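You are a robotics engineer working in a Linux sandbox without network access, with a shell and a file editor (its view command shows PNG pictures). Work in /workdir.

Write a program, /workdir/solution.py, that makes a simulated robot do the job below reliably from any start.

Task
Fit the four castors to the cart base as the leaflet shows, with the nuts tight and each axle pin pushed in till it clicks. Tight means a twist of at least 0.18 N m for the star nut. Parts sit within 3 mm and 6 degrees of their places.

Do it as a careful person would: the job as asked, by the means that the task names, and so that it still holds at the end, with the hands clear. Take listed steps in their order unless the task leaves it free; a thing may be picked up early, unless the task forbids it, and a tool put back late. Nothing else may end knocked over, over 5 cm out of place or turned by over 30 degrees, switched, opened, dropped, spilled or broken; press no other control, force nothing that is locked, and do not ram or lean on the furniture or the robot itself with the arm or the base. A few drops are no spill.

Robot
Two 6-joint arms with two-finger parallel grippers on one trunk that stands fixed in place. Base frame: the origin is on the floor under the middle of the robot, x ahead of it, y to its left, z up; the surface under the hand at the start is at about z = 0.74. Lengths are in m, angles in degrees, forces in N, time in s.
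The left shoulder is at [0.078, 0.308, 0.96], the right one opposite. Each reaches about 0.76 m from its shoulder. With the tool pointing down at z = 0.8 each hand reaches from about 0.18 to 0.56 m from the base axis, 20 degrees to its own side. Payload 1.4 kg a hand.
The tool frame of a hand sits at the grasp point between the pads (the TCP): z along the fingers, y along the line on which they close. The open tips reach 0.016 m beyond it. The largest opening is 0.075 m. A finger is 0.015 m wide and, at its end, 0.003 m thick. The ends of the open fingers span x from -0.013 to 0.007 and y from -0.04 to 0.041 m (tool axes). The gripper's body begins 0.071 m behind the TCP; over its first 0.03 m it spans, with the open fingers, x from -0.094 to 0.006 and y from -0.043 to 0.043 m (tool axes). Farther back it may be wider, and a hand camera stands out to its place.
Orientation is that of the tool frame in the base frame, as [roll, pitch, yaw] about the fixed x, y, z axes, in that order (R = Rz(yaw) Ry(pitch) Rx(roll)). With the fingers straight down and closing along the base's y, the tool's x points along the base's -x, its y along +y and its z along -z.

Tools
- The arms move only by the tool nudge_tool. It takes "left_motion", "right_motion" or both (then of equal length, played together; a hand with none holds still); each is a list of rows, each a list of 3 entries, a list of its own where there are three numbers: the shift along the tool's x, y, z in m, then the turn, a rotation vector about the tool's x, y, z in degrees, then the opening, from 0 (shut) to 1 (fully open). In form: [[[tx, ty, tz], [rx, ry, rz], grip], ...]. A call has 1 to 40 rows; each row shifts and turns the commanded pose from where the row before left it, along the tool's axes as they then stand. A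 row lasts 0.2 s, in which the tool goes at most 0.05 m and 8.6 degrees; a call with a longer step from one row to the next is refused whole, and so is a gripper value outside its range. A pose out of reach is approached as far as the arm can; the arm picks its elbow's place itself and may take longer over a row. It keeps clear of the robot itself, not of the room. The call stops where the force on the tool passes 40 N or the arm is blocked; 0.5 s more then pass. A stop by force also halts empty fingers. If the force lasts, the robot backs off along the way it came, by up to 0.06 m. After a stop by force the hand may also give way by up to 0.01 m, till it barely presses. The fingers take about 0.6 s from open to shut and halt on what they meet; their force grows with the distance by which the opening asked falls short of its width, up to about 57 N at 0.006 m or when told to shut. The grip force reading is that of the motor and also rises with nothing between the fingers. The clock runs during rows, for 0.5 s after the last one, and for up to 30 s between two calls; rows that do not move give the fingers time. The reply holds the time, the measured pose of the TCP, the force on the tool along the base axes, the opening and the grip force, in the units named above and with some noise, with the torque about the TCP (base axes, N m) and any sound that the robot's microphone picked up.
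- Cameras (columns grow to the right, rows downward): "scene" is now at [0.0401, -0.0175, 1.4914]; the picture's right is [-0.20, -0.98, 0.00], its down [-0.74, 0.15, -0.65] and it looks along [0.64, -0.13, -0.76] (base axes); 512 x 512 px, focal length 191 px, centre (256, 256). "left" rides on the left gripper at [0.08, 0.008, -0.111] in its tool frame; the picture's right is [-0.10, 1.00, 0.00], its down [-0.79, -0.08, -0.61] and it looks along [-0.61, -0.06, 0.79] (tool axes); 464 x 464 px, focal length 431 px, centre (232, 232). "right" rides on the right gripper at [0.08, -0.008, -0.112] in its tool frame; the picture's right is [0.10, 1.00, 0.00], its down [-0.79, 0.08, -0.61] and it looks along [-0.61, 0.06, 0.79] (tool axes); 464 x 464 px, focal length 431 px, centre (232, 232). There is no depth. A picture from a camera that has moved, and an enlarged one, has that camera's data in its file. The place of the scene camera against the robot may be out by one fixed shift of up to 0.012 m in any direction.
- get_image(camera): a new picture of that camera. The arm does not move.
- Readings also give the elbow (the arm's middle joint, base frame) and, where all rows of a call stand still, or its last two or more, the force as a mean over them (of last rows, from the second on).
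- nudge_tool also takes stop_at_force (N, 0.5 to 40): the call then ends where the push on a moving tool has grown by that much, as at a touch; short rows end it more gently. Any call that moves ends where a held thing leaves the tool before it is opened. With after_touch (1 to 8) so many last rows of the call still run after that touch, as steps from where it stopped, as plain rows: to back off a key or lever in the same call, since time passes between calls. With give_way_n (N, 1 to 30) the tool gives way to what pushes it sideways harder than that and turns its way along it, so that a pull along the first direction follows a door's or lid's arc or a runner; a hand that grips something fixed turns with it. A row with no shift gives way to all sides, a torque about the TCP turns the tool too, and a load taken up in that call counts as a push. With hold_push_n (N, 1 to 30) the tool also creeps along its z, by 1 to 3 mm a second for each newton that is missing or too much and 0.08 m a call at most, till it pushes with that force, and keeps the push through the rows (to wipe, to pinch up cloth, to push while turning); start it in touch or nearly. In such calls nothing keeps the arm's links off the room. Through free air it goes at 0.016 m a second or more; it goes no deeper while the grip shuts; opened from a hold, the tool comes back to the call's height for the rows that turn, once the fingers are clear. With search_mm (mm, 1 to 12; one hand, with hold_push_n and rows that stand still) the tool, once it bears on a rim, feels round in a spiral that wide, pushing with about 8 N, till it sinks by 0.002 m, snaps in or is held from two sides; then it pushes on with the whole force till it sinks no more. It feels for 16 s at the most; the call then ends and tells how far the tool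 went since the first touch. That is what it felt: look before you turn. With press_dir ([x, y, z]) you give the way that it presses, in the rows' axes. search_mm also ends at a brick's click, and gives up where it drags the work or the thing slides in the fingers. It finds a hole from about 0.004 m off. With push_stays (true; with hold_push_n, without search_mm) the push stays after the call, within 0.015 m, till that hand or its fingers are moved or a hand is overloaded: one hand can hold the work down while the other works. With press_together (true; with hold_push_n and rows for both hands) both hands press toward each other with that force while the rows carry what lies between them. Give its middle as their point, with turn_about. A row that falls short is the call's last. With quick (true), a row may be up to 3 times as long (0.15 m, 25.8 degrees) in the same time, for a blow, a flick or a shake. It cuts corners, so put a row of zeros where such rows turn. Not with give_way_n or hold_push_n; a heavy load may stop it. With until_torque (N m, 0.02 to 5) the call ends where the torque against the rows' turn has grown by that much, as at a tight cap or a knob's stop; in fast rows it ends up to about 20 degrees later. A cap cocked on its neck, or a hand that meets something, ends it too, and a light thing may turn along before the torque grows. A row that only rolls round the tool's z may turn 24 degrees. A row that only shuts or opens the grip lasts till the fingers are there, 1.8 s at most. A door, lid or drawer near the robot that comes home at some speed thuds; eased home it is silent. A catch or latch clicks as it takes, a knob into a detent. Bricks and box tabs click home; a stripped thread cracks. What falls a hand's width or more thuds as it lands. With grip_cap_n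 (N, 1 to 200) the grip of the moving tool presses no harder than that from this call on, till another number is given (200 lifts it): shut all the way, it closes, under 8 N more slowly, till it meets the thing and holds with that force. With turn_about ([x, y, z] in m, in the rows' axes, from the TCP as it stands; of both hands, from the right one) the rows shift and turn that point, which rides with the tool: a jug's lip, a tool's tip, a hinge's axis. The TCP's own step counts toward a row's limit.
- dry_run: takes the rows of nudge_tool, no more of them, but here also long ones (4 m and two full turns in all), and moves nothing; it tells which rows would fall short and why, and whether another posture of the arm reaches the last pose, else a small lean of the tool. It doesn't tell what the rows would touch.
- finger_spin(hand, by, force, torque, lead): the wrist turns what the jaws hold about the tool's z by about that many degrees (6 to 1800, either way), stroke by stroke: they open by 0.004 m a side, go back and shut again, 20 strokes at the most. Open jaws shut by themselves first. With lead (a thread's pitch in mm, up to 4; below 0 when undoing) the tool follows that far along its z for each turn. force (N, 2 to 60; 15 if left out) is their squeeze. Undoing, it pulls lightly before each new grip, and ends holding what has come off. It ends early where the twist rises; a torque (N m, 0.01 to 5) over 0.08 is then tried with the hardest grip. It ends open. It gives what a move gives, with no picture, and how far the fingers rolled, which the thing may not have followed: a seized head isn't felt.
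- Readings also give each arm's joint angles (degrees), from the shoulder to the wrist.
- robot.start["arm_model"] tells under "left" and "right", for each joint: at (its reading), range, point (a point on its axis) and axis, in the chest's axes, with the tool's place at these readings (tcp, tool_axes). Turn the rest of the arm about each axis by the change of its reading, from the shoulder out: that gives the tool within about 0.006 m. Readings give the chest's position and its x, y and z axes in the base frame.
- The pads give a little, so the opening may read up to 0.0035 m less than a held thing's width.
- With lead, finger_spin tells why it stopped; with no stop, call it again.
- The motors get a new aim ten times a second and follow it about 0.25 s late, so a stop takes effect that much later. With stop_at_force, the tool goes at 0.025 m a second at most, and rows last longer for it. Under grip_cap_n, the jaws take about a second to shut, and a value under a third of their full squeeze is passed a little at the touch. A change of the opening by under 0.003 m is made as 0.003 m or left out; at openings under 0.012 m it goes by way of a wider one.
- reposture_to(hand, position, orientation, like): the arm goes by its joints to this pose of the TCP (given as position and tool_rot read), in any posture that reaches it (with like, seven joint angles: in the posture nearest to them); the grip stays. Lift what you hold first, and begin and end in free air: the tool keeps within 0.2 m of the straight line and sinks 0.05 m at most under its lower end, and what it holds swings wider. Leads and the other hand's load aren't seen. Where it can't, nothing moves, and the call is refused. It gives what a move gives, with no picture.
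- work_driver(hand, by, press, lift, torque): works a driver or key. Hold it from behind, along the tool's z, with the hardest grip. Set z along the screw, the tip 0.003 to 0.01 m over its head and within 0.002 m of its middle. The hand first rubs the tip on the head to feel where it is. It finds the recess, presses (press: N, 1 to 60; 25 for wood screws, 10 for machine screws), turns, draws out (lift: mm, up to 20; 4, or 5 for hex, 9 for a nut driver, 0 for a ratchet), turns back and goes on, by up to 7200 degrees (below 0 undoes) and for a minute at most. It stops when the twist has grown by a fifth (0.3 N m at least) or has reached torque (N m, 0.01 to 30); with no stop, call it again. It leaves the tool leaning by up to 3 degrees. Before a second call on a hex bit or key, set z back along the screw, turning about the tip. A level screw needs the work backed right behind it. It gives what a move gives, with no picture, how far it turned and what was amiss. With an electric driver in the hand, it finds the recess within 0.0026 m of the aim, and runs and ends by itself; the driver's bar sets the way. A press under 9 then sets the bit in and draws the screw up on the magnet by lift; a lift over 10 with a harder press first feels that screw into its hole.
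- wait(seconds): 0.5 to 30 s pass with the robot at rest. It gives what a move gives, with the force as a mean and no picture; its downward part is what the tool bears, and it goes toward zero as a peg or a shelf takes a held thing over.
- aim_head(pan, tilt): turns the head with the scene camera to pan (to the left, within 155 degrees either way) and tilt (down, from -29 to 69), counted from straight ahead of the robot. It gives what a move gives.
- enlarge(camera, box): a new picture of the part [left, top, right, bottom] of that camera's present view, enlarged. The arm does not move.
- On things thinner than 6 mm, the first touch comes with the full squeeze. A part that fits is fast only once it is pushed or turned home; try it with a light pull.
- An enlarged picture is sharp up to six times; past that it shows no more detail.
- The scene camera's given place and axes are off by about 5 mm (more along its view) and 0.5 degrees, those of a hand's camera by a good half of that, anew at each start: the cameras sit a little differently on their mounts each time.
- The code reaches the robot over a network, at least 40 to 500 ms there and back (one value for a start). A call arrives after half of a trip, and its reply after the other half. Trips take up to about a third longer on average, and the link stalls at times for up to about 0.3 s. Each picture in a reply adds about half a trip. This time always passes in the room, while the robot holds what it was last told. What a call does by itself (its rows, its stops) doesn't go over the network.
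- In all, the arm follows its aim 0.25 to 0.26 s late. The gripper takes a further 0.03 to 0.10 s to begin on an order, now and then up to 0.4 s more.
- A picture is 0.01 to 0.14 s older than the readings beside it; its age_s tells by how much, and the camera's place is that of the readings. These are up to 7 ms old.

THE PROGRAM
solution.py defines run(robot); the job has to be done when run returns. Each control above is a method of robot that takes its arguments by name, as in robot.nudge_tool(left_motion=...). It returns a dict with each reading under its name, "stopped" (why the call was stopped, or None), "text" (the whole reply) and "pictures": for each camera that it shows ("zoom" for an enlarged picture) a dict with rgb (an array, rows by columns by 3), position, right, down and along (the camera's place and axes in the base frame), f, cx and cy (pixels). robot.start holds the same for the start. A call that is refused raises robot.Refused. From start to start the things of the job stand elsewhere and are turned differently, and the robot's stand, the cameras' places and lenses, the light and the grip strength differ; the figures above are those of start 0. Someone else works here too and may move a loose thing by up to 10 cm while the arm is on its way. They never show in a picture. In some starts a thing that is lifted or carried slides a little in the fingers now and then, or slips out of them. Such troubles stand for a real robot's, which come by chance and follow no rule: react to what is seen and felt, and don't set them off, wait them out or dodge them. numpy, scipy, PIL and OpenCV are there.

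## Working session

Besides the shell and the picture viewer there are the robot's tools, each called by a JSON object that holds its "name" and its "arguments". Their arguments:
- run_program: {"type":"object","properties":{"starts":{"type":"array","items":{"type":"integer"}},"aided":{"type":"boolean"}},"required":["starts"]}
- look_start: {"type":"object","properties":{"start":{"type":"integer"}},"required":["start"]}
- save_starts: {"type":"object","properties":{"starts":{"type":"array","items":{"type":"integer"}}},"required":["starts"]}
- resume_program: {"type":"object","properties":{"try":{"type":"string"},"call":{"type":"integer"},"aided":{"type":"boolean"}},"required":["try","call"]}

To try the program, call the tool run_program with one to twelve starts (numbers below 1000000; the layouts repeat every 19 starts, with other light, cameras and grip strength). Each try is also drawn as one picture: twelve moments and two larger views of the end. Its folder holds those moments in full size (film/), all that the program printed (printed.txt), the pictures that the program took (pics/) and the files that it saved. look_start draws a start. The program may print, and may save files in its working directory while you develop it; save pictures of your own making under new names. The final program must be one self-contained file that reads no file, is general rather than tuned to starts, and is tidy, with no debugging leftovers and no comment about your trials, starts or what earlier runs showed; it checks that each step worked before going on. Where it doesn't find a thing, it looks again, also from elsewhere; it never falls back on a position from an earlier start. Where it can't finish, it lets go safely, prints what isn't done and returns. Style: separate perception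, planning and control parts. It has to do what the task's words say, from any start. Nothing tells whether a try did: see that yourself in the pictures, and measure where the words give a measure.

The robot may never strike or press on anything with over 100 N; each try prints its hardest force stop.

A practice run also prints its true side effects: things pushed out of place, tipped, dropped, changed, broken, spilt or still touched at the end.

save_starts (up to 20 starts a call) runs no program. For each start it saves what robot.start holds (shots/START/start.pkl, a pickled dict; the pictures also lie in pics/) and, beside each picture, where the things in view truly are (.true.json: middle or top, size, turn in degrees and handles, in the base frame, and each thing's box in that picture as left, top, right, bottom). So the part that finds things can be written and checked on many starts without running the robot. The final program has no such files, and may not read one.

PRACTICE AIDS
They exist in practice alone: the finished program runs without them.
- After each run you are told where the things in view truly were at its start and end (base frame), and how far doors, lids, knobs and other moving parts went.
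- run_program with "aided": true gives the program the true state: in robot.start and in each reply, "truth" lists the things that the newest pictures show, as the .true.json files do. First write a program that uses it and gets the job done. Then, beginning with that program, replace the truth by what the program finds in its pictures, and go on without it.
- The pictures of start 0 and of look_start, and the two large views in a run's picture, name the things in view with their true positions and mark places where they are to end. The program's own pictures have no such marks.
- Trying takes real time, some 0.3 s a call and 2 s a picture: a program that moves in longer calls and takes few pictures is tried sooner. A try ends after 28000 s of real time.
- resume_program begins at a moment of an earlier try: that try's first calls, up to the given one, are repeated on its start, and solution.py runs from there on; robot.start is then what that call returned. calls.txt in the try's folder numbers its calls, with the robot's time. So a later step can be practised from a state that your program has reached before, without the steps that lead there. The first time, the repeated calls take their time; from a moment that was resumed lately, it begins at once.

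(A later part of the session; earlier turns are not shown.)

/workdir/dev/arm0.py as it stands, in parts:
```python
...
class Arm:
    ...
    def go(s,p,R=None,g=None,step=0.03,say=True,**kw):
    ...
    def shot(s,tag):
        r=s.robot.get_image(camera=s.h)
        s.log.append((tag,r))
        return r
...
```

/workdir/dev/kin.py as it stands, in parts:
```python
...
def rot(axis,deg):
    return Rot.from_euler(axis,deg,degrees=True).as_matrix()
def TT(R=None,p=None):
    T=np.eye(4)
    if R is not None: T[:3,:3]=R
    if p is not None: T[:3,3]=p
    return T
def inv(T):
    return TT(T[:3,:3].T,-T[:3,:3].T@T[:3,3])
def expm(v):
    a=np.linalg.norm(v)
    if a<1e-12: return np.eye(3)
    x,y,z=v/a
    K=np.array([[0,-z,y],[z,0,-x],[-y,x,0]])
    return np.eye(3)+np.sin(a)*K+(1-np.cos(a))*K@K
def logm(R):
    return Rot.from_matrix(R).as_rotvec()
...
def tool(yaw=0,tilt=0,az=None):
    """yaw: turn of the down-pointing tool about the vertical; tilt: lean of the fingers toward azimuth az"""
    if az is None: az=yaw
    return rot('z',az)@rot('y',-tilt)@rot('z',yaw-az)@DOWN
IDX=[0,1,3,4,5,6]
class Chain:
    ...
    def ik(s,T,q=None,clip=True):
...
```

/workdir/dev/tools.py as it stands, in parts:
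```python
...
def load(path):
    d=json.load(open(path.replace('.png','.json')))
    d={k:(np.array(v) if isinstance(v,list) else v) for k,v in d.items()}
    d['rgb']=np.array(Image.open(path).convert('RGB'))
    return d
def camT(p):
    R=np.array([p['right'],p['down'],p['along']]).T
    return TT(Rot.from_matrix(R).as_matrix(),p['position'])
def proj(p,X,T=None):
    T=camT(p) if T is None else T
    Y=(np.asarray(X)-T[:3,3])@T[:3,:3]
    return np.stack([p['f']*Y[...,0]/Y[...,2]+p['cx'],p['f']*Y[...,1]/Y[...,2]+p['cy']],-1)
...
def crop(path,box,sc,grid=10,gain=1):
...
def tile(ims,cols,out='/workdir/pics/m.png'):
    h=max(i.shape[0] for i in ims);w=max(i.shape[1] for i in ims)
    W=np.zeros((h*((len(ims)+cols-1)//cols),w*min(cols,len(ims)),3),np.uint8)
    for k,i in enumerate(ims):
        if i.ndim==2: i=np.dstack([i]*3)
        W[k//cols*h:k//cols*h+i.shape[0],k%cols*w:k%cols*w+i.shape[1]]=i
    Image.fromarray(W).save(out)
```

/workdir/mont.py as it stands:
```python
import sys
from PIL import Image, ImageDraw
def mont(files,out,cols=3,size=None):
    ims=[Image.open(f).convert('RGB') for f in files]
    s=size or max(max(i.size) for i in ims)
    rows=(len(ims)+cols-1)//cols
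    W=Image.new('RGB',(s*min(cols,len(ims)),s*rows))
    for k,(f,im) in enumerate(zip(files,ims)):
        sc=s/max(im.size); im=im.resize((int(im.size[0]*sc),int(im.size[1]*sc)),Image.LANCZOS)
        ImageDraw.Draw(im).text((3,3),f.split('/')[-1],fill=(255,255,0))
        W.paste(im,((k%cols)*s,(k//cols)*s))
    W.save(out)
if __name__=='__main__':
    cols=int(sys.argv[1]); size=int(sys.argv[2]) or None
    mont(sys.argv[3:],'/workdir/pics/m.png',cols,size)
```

View /workdir/pics/m.png

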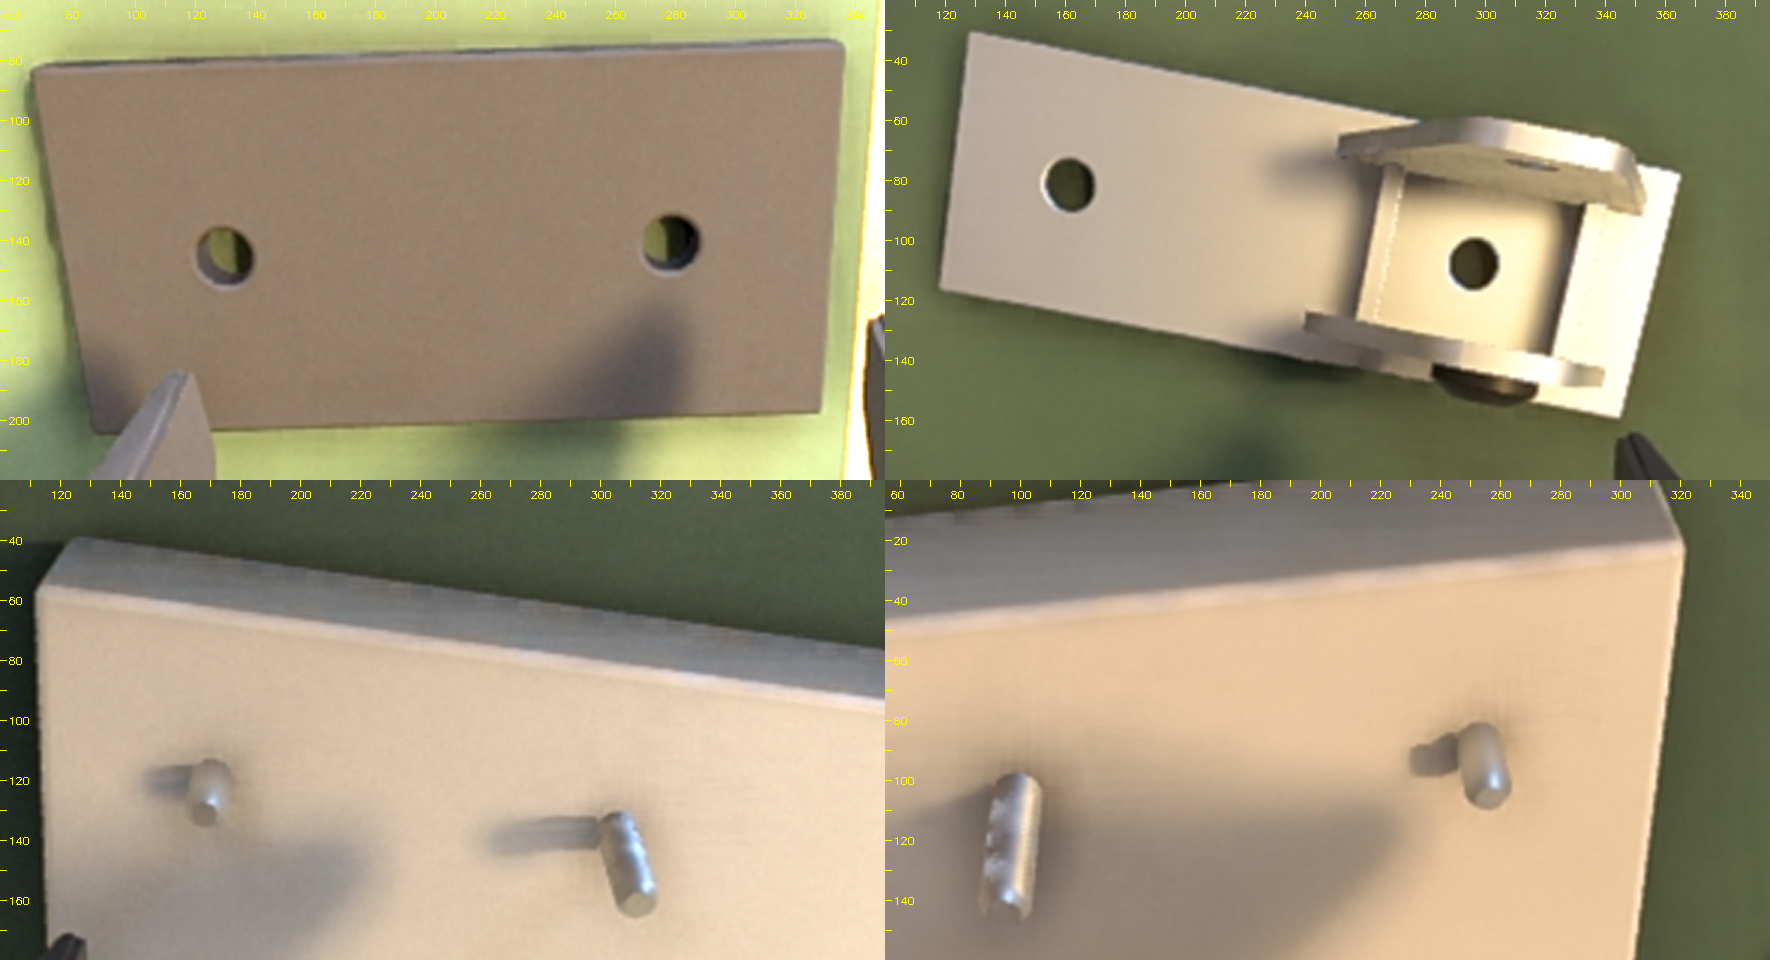

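```bash
cd /workdir; cat > /tmp/m2.py <<'E'
import sys; sys.path.insert(0,'/workdir/dev')
from tools import *
from scipy.optimize import least_squares
def H(src,dst,pts):
    h=cv2.getPerspectiveTransform(np.float32(src),np.float32(dst))
    return cv2.perspectiveTransform(np.float32([pts]),h)[0]
print(H([(66,84),(337,76),(328,197),(86,204)],[(-52,-25),(52,-25),(52,25),(-52,25)],[(129.5,145.3),(278.3,140.7),(119.5,145.3),(139.8,145.3),(268,140.7),(288.3,140.7)]))
print(H([(128,31),(365,78),(345,159),(118,116)],[(-52,-18),(52,-18),(52,18),(-52,18)],[(160.5,81.5),(296,108),(151.5,80),(169.5,83),(251,66),(251,72),(240,124),(239.5,130),(339,144),(338,150)]))
tile([crop('runs/005_start0/pics/006_zoom.png',(0,30,464,420),2,20),crop('runs/005_start0/pics/011_zoom.png',(0,70,464,460),2,20,1.3),crop('runs/005_start0/pics/014_zoom.png',(0,50,464,440),2,20,1.3),crop('runs/005_start0/pics/036_zoom.png',(0,0,464,390),2,20,1.3)],2)
E
python3 /tmp/m2.py
```

```text
[[-30.4211  -0.2263]
 [ 30.0714  -0.3316]
 [-34.4749  -0.3476]
 [-26.2437  -0.1013]
 [ 25.886   -0.4564]
 [ 34.1367  -0.2104]]
[[-35.4822  -0.1034]
 [ 25.1632  -0.0017]
 [-39.4352  -0.0019]
 [-31.5229  -0.205 ]
 [  2.1689 -13.7265]
 [  2.6432 -11.288 ]
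 [  2.0494  11.4225]
 [  2.3179  14.0627]
 [ 47.6881  11.8991]
 [ 47.8884  14.6117]]
```

View /workdir/pics/m.png

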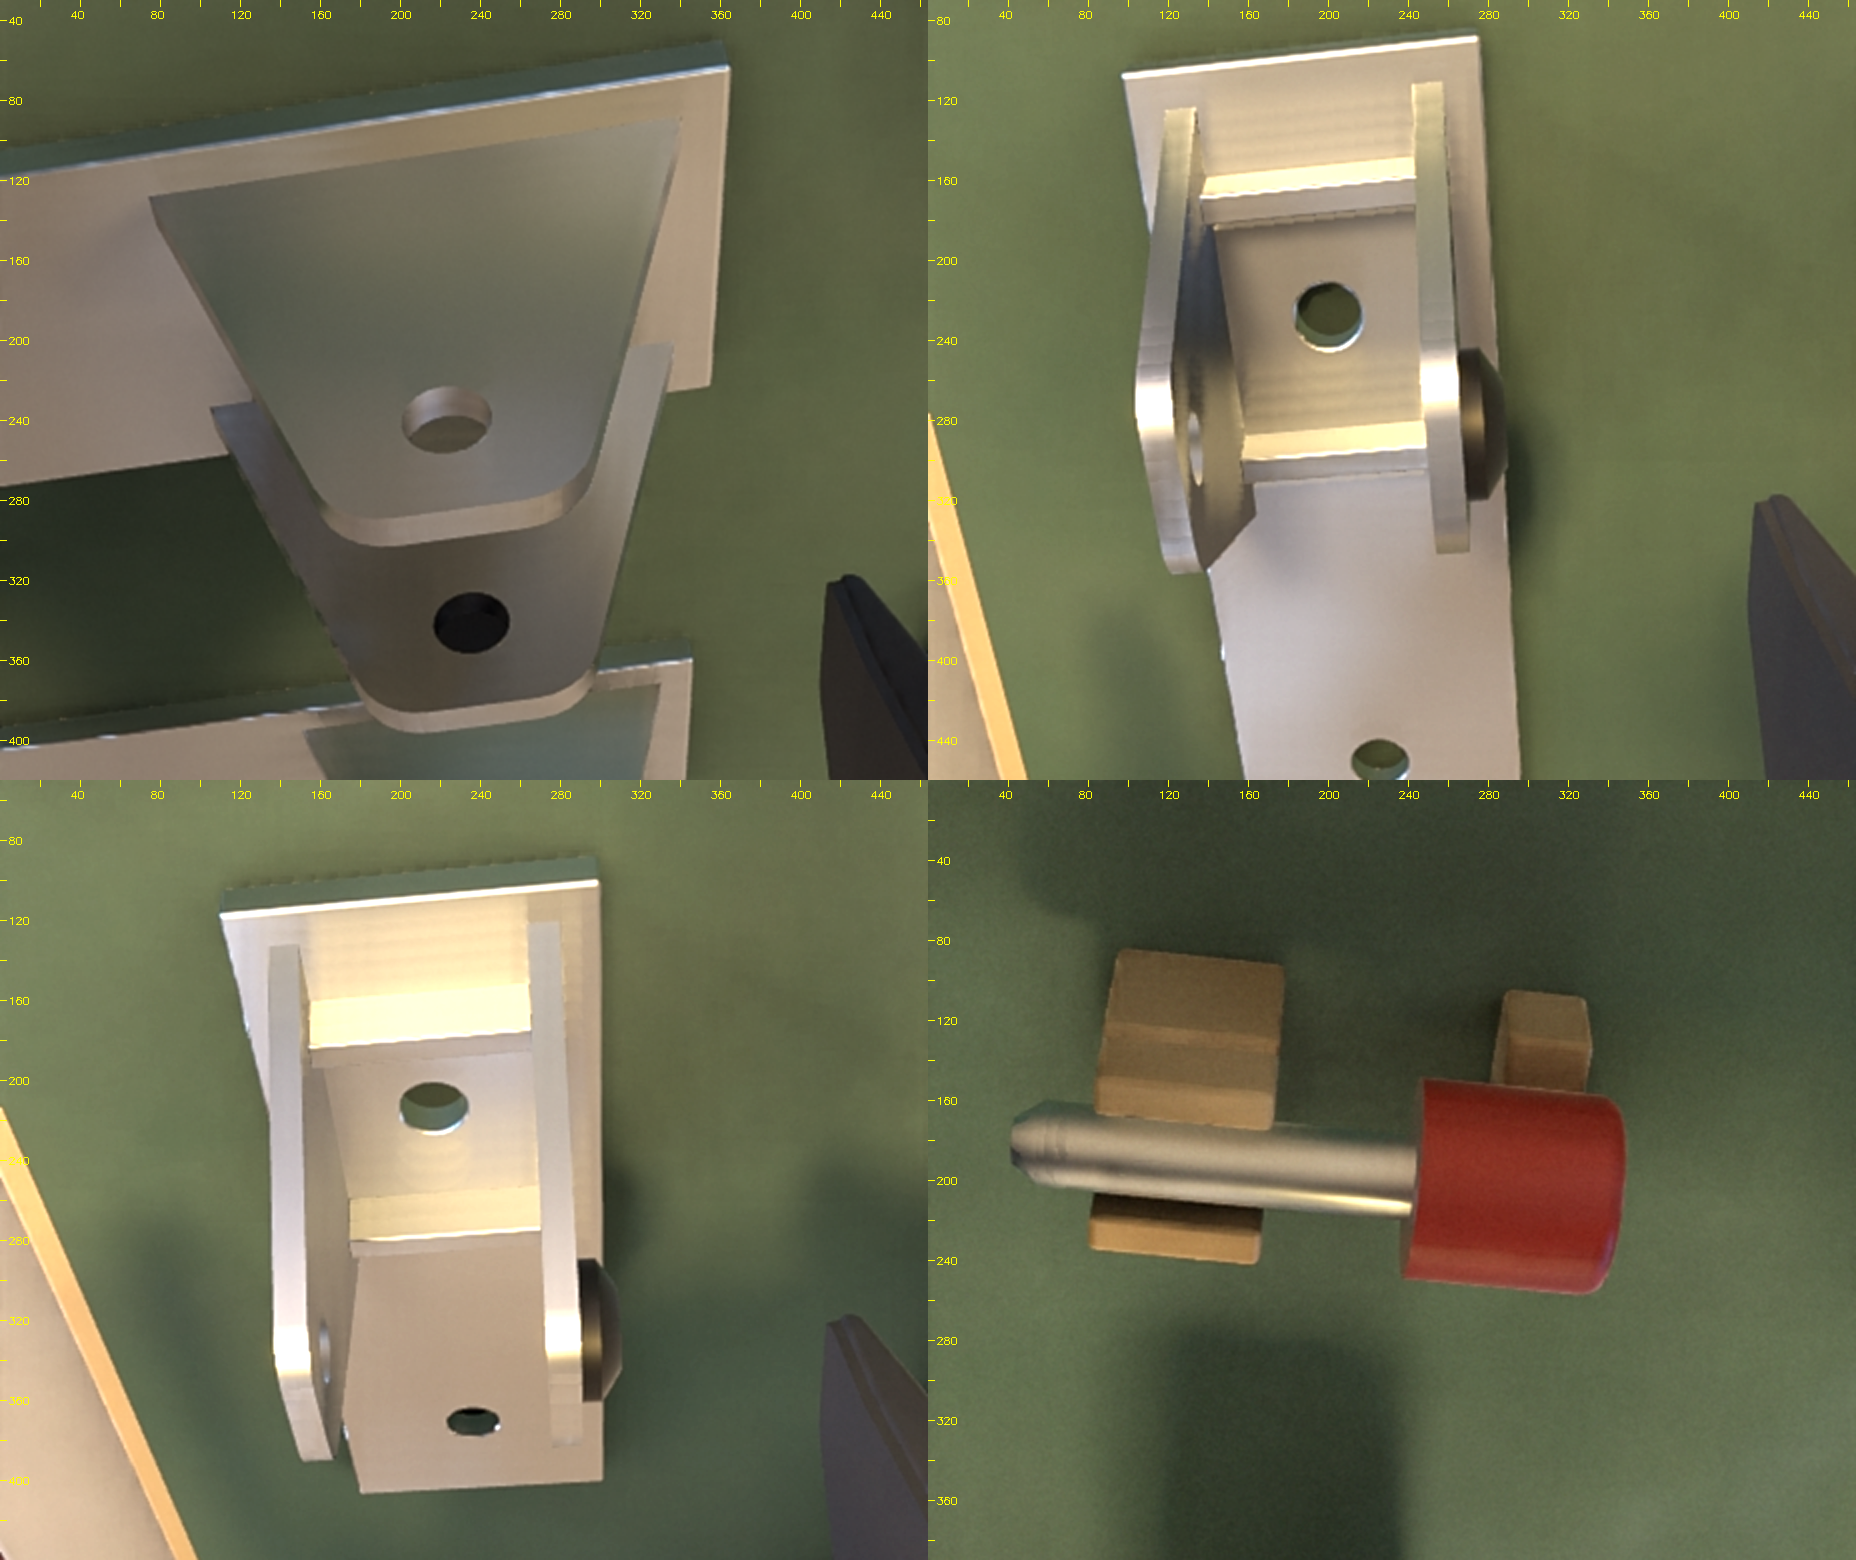

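```bash
cd /workdir; cat > /tmp/m3.py <<'E'
import sys; sys.path.insert(0,'/workdir/dev')
from tools import *
from scipy.optimize import least_squares
P=dict(t=3,c0=2,c1=48,yi=11.3,yo=14.2,h0=-35,h1=25,az=35,ax=25,r0=9.5,r1=40,rz=10,rw=3)
obs={'runs/005_start0/pics/006_zoom.png':[('52,18,t',365,64),('52,-18,t',355,222),('52,18,0',361,49),('c0,yo,t',75,129),('c1,yo,t',341,89),('c0,-yi,t',106,234),('c1,-yi,t',336,201),('ax,yo,az',223,239.5),('ax,-yi,az',235.5,341)],
'runs/005_start0/pics/011_zoom.png':[('52,18,t',97,107),('52,-18,t',275,88),('c1,yo,t',119,125),('c1,yi,t',134,124),('c1,-yi,t',242,112),('c1,-yo,t',257,111),('h1,0,t',200.3,228),('h0,0,t',226,450.5),('ax,yi,az',133.3,294.5),('c0,yi,t',164,327),('r1+rw/2,yi,rz',136,169),('r1+rw/2,-yi,rz',244,158),('r1-rw/2,-yi,rz',244,173),('r0+rw/2,-yi,rz',249,293),('r0-rw/2,-yi,rz',249,305),('r0+rw/2,yi,rz',157,301)],
'runs/005_start0/pics/014_zoom.png':[('52,18,t',110,117),('52,-18,t',299.5,100),('52,18,0',113,105),('52,-18,0',298,88),('-52,18,t',180,407),('-52,-18,t',301,400),('h1,0,t',217,214),('h0,0,t',236.5,370.5),('c1,yo,t',134,133),('c1,yi,t',150,132),('c1,-yi,t',263,121),('c1,-yo,t',279,120),('ax,yi,az',162,335),('r1+rw/2,yi,rz',154.5,183.5),('r1+rw/2,-yi,rz',265.5,174.5),('r1+rw/2,-yi,t',264.5,151),('r0+rw/2,yi,rz',175,280.5),('r0+rw/2,-yi,rz',270,275),('r0+rw/2,-yi,t',269.5,252)],
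'runs/004_start0/pics/071_left.png':[('-52,18,t',128,31),('52,18,t',365,78),('52,-18,t',345,159),('-52,-18,t',118,116),('h0,0,t',160.5,81.5),('h1,0,t',296,108),('c0,yo,t',251,66),('c0,-yi,t',240,124),('c0,-yo,t',239.5,130),('c1,-yi,t',339,144),('c1,-yo,t',338,150)]}
W=TT(rot('z',90),[0.392,0.160,0.749])
pics={k:load(k) for k in obs}
names=list(P)
def cam(k,x): 
    T=camT(pics[k]); return T@TT(expm(x[3:]),x[:3])
def res(x):
    D=dict(zip(names,x[:len(names)]));out=[]
    for i,k in enumerate(obs):
        T=cam(k,x[len(names)+6*i:len(names)+6*i+6])
        X=np.array([eval(o[0],{},D) for o in obs[k]])/1000
        out.append((proj(pics[k],X@W[:3,:3].T+W[:3,3],T)-np.array([o[1:] for o in obs[k]])).ravel())
    return np.concatenate(out)
s=least_squares(res,np.r_[list(P.values()),np.zeros(6*len(obs))],loss='soft_l1')
print({n:round(float(v),2) for n,v in zip(names,s.x)},np.abs(s.fun).mean(),np.abs(s.fun).max())
for i,k in enumerate(obs):
    x=s.x[len(names)+6*i:][:6];T=cam(k,x);T0=camT(pics[k]);print((T[:3,3]-T0[:3,3])*1000,np.degrees(logm(T[:3,:3]@T0[:3,:3].T)))
k=list(obs)[0];T=inv(W)@cam(k,s.x[len(names):][:6]);p=pics[k]
def onY(uv,y):
    d=T[:3,:3]@np.array([(uv[0]-p['cx'])/p['f'],(uv[1]-p['cy'])/p['f'],1]);return ((T[:3,3]+d*(y/1000-T[1,3])/d[1])*1000).round(1)
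for uv in [(75,129),(77,140),(120,206),(160,272),(168,284),(180,289),(230,284),(270,278),(287,270),(295,258),(315,185),(340,100),(201,242),(246,237),(223,223),(223,256)]: print(uv,onY(uv,14.2))
for uv in [(216.5,342),(255,340),(235,326),(235,356.5)]: print(uv,onY(uv,-11.3))
E
python3 /tmp/m3.py
```

```text
{'t': 3.71, 'c0': 1.76, 'c1': 48.01, 'yi': 10.98, 'yo': 14.08, 'h0': -35.18, 'h1': 24.9, 'az': 35.19, 'ax': 24.56, 'r0': 10.1, 'r1': 39.38, 'rz': 10.27, 'rw': 2.93} 0.49984208592681123 6.216165235404674
[7.2741 5.7977 3.1172] [ 2.7045  3.0719 -1.2458]
[12.2043 -0.3409  2.1676] [ 2.366   2.6452 -1.3607]
[ 7.7961 -2.1099  2.1938] [ 1.6687  2.0204 -1.5132]
[10.7172  2.882   2.0117] [ 0.951   2.339  -1.2244]
(75, 129) [ 1.7 14.2  3.9]
(77, 140) [ 2.  14.2  6.9]
(120, 206) [ 8.9 14.2 24.6]
(160, 272) [14.5 14.2 40.1]
(168, 284) [15.5 14.2 42.7]
(180, 289) [17.3 14.2 44. ]
(230, 284) [24.7 14.2 44.4]
(270, 278) [30.6 14.2 44.4]
(287, 270) [33.3 14.2 43.3]
(295, 258) [34.8 14.2 41.2]
(315, 185) [40.1 14.2 26.4]
(340, 100) [47.4 14.2  7. ]
(201, 242) [21.2 14.2 35.1]
(246, 237) [28.1 14.2 35.4]
(223, 223) [24.9 14.2 31.8]
(223, 256) [24.2 14.2 38.7]
(216.5, 342) [ 21.2 -11.3  34.5]
(255, 340) [ 28.1 -11.3  35.3]
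(235, 326) [ 24.9 -11.3  31.5]
(235, 356.5) [ 24.1 -11.3  38.3]
```

```bash
cd /workdir
cat > dev/vis0.py <<'E'
import cv2
MM=1e-3
class Shape:
    """Edges to look for and convex solids that hide them; built in mm, kept in m."""
    def __init__(s):
        s.P=np.zeros((0,3));s.D=np.zeros((0,3));s.solids=[];s.rods=[]
    def line(s,a,b,step=3.,trim=1.):
        a,b=np.array(a,float),np.array(b,float);L=np.linalg.norm(b-a)
        n=max(1,int(round((L-2*trim)/step)))
        t=(trim+(np.arange(n)+.5)/n*(L-2*trim))/L
        s.P=np.r_[s.P,(a+t[:,None]*(b-a))*MM];s.D=np.r_[s.D,np.tile((b-a)/L,(n,1))]
    def path(s,pts,step=3.,closed=False,trim=1.):
        pts=list(pts)
        for a,b in zip(pts,pts[1:]+pts[:1] if closed else pts[1:]): s.line(a,b,step,trim)
    def circle(s,c,r,axis=2,n=14):
        e=np.eye(3);u,v=e[(axis+1)%3],e[(axis+2)%3];t=np.arange(n)*2*np.pi/n
        s.P=np.r_[s.P,(np.array(c)+r*(np.outer(np.cos(t),u)+np.outer(np.sin(t),v)))*MM]
        s.D=np.r_[s.D,np.outer(-np.sin(t),u)+np.outer(np.cos(t),v)]
    def rod(s,a,b,r,step=2.):
        s.rods.append((np.array(a)*MM,np.array(b)*MM,r*MM,max(2,int(np.linalg.norm(np.subtract(a,b))/step))))
    def solid(s,pts):
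        from scipy.spatial import ConvexHull
        eq=np.unique(ConvexHull(np.array(pts,float)*MM).equations.round(7),axis=0)
        s.solids.append(eq)
    def edges(s,eye):
        P,D=[s.P],[s.D]
        for a,b,r,n in s.rods:
            d=(b-a)/np.linalg.norm(b-a);v=eye-a;v=v-d*(v@d);L=np.linalg.norm(v);v/=L;w=np.cross(d,v)
            for sg in(1,-1):
                o=r*(v*r/L+sg*w*np.sqrt(max(0,1-(r/L)**2)))
                P.append(a+o+np.outer((np.arange(n)+.5)/n,b-a));D.append(np.tile(d,(n,1)))
        return np.concatenate(P),np.concatenate(D)
def boxpts(x,y,z): return [(a,b,c) for a in x for b in y for c in z]
def rectpts(x,y,z): return [(x[0],y[0],z),(x[1],y[0],z),(x[1],y[1],z),(x[0],y[1],z)]
def hidden(eq,eye,P,grow=-2e-4):
    a=eq[:,:3]@eye+eq[:,3]-grow;b=P@eq[:,:3].T+eq[:,3]-grow
    with np.errstate(divide='ignore',invalid='ignore'):
        t=a/(a-b)
    lo=np.where(a>0,np.where(b>=0,2,t),0).max(1)
    hi=np.where((a<=0)&(b>0),t,1).min(1)
    return lo<hi
def apply(T,P): return P@T[:3,:3].T+T[:3,3]
def pad_shape():
    s=Shape();s.path(rectpts((-51.8,51.8),(-24.8,24.8),7.8),4,True,2)
    for x in(-30,30): s.circle((x,0,8),4)
    s.solid(boxpts((-52,52),(-25,25),(0,7.8)));return s
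def fork_shape():
    s=Shape();s.path(rectpts((-52,52),(-18,18),3.9),3,True)
    for x in(-35,25): s.circle((x,0,4),3.8)
    s.solid(boxpts((-52,52),(-18,18),(0,4)))
    prof=[(2,4),(2,7),(15.3,42),(18.5,44),(31.5,44),(34.7,42),(48,7),(48,4)]
    for sg in(1,-1):
        for y in(11,14):
            s.path([(x,sg*y,z) for x,z in prof[1:-1]],3,trim=.5)
        s.solid([(x,sg*y,z) for x,z in prof for y in(11,14)])
    s.circle((25,14,35),3.5,1);s.circle((25,-11,35),3.5,1)
    return s
def base_shape(H=24,hs=25,hp=12,sx=80,sy=70,py=130,lx=101.6,ly=151.6):
    s=Shape();s.path(rectpts((-lx,lx),(-ly,ly),H-.4),5,True,3)
    s.solid(boxpts((-lx,lx),(-ly,ly),(0,H-.4)))
    for a in(1,-1):
        for b in(1,-1):
            s.rod((a*sx,b*sy,H+1),(a*sx,b*sy,H+hs-2),3)
            s.rod((a*sx,b*py,H+1),(a*sx,b*py,H+hp-2),3)
    return s
def features(rgb):
    L=np.log(cv2.GaussianBlur(rgb.astype(np.float32),(0,0),.7)+12)
    r,g,b=L[...,0],L[...,1],L[...,2]
    return np.dstack([(r+g+b)/3,2.5*(r-g),1.5*(b-(r+g)/2)])
def pix(p,Y):
    return np.stack([p['f']*Y[...,0]/Y[...,2]+p['cx'],p['f']*Y[...,1]/Y[...,2]+p['cy']],-1)
def visible(items,Tc,p,mask=None):
    out=[]
    for sh,T in items:
        P,D=sh.edges(apply(inv(T),Tc[:3,3]));out.append((apply(T,P),D@T[:3,:3].T))
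    P=np.concatenate([o[0] for o in out]);D=np.concatenate([o[1] for o in out])
    Y=apply(inv(Tc),P);ok=Y[:,2]>.03;uv=pix(p,Y);n=p['rgb'].shape[0]
    ok&=(uv>3).all(1)&(uv<n-3).all(1)
    if mask is not None: ok[ok]&=~mask[uv[ok,1].astype(int),uv[ok,0].astype(int)]
    for sh,T in items:
        Ti=inv(T)
        for eq in sh.solids: ok[ok]&=~hidden(eq,apply(Ti,Tc[:3,3]),apply(Ti,P[ok]))
    return P[ok],D[ok]
def normals(p,Tc,P,D):
    Ti=inv(Tc);uv=pix(p,apply(Ti,P));t=pix(p,apply(Ti,P+1e-4*D))-uv
    t/=np.linalg.norm(t,axis=1)[:,None]+1e-12
    return uv,np.c_[-t[:,1],t[:,0]]
def profile(F,uv,n,R):
    s=np.arange(-R-1,R+1.1,.5);t=np.c_[n[:,1],-n[:,0]];acc=0
    for k in(-1.5,0,1.5):
        q=(uv[:,None]+s[None,:,None]*n[:,None]+k*t[:,None]-.5).astype(np.float32)
        acc=acc+cv2.remap(F,q[...,0],q[...,1],cv2.INTER_LINEAR,borderMode=cv2.BORDER_REPLICATE)/3
    return s[1:-1],np.linalg.norm(acc[:,2:]-acc[:,:-2],axis=2)
def match(F,uv,n,R):
    s,g=profile(F,uv,n,R)
    peak=(g[:,1:-1]>=g[:,:-2])&(g[:,1:-1]>g[:,2:])
    sc=np.where(peak,g[:,1:-1]/(g[:,1:-1]+.06)*np.exp(-.5*(s[1:-1]/R)**2),0)
    k=sc.argmax(1)+1;i=np.arange(len(k));a,b,c=g[i,k-1],g[i,k],g[i,k+1]
    return s[k]+.25*(a-c)/np.minimum(a-2*b+c,-1e-9)*(sc.max(1)>0),np.clip((b-.012)/(b+.04),0,1)*(sc.max(1)>0)
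def refine(items,Tc,p,F,mask,Rs=(12,8,6,4,3,3,2,2,2)):
    for R in Rs:
        P,D=visible(items,Tc,p,mask);uv,n=normals(p,Tc,P,D)
        d,w=match(F,uv,n,R)
        Y=apply(inv(Tc),P);f=p['f']
        g=np.c_[n*f/Y[:,2:],-f*(n*Y[:,:2]).sum(1)/Y[:,2]**2]
        J=-np.c_[g,np.cross(Y,g)];x=np.zeros(6)
        for it in range(4):
            ww=w/(1+((d-J@x)/(R*.3))**2)**2
            Hs=J.T@(J*ww[:,None])+np.diag([1/.02**2]*3+[1/.1**2]*3)
            x=np.linalg.solve(Hs,J.T@(ww*d))
        Tc=Tc@TT(expm(x[3:]),x[:3])
    e=d-J@x
    return Tc,float((w*np.exp(-.5*(e/.7)**2)).mean()),np.linalg.inv(Hs),(P,D,e,w)
def coarse(items,Tc,p,F,mask,span=48,top=4):
    gx=cv2.Sobel(F,-1,1,0)/8;gy=cv2.Sobel(F,-1,0,1)/8;maps=[]
    for k in range(8):
        c,s_=np.cos(k*np.pi/8),np.sin(k*np.pi/8)
        g=np.linalg.norm(gx*c+gy*s_,axis=2)-np.linalg.norm(gy*c-gx*s_,axis=2)
        g=np.clip(g,0,None);g=g/(g+.04)
        if mask is not None: g[mask]=.1
        maps.append(cv2.copyMakeBorder(cv2.GaussianBlur(cv2.dilate(g.astype(np.float32),np.ones((5,5))),(0,0),1.5),span,span,span,span,cv2.BORDER_CONSTANT,value=.15))
    out=[]
    for roll in(-3,-1.5,0,1.5,3):
      for dz in(-.008,0,.008):
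        T=Tc@TT(rot('z',roll),[0,0,dz]);P,D=visible(items,T,p,mask);uv,n=normals(p,T,P,D)
        k=np.round(np.arctan2(n[:,1],n[:,0])/(np.pi/8)).astype(int)%8;acc=0
        for (u,v),kk in zip(uv.astype(int),k): acc=acc+maps[kk][v:v+2*span+1:2,u:u+2*span+1:2]
        acc=acc/len(k);j,i=np.unravel_index(acc.argmax(),acc.shape)
        du,dv=2*i-span,2*j-span
        out.append((acc.max(),T@TT(expm(np.array([dv,-du,0])/p['f']*.8),np.zeros(3)),T,du,dv,uv,P))
    out.sort(key=lambda o:-o[0]);res=[]
    for o in out[:top]:
        T,du,dv,uv,P=o[2:]
        for it in range(3):
            Y=apply(inv(T),P);e=(uv+[du,dv]-pix(p,Y)).ravel();f=p['f']
            J=[]
            for n in((1,0),(0,1)):
                n=np.tile(n,(len(Y),1));g=np.c_[n*f/Y[:,2:],-f*(n*Y[:,:2]).sum(1)/Y[:,2]**2];J.append(-np.c_[g,np.cross(Y,g)])
            J=np.stack(J,1).reshape(-1,6)
            x=np.linalg.solve(J.T@J/len(Y)/9+np.diag([1/.01**2]*3+[1/.06**2]*3),J.T@e/len(Y)/9);T=T@TT(expm(x[3:]),x[:3])
        res.append(T)
    return res
def draw(items,Tc,p,mask,sc=1):
    im=cv2.resize(p['rgb'],None,fx=sc,fy=sc,interpolation=cv2.INTER_CUBIC);P,D=visible(items,Tc,p,mask)
    for u,v in pix(p,apply(inv(Tc),P))*sc: im[int(v),int(u)]=(255,0,255);im[int(v)-1,int(u)]=(255,0,255)
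    return im
E
cat > dev/exp3.py <<'E'
def run(robot):
    L,R=Arm(robot,'left'),Arm(robot,'right')
    rng=np.random.default_rng(1)
    yc=[t for t in robot.start['truth'] if t['name']=='cart base'][0]['centre'][1] if isinstance(robot.start['truth'],list) else None
    print(type(robot.start['truth']))
    for A,B,sg in((L,R,1),(R,L,-1)):
        B.go([0.25,-sg*0.45,0.93],tool(0))
        C=Chain(robot.start['arm_model'][A.h],np.array([0,0,.96]))
        def q_of(A): return np.radians(np.array(A.r[A.h+'_joint angles'])[IDX])
        n=0
        while n<22:
            p=np.array([rng.uniform(.38,.62),yc+(rng.uniform(-.05,.36) if sg>0 else rng.uniform(-.16,.03)),rng.uniform(.86,.93)])
            yaw=rng.uniform(-130,130);Rm=tool(yaw,rng.uniform(0,30),rng.uniform(-60,60))
            T=TT(Rm,p);q=q_of(A);good=True
            rv=logm(A.cmd[:3,:3].T@Rm)
            for t in np.linspace(0,1,12):
                q,e=C.ik(TT(A.cmd[:3,:3]@expm(rv*t),A.cmd[:3,3]*(1-t)+p*t),q)
                m=np.degrees(np.minimum(q-C.lim[:,0],C.lim[:,1]-q))
                if t>.1 and (e>1e-3 or m.min()<3 or m[2]<25): good=False;break
            if not good: continue
            A.go(p,Rm);A.shot('c');n+=1
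    pickle.dump((robot.start,L.log,R.log),open('log.pkl','wb'))
E
cat dev/kin.py dev/arm0.py dev/exp3.py > solution.py
```

```text
(no output)
```

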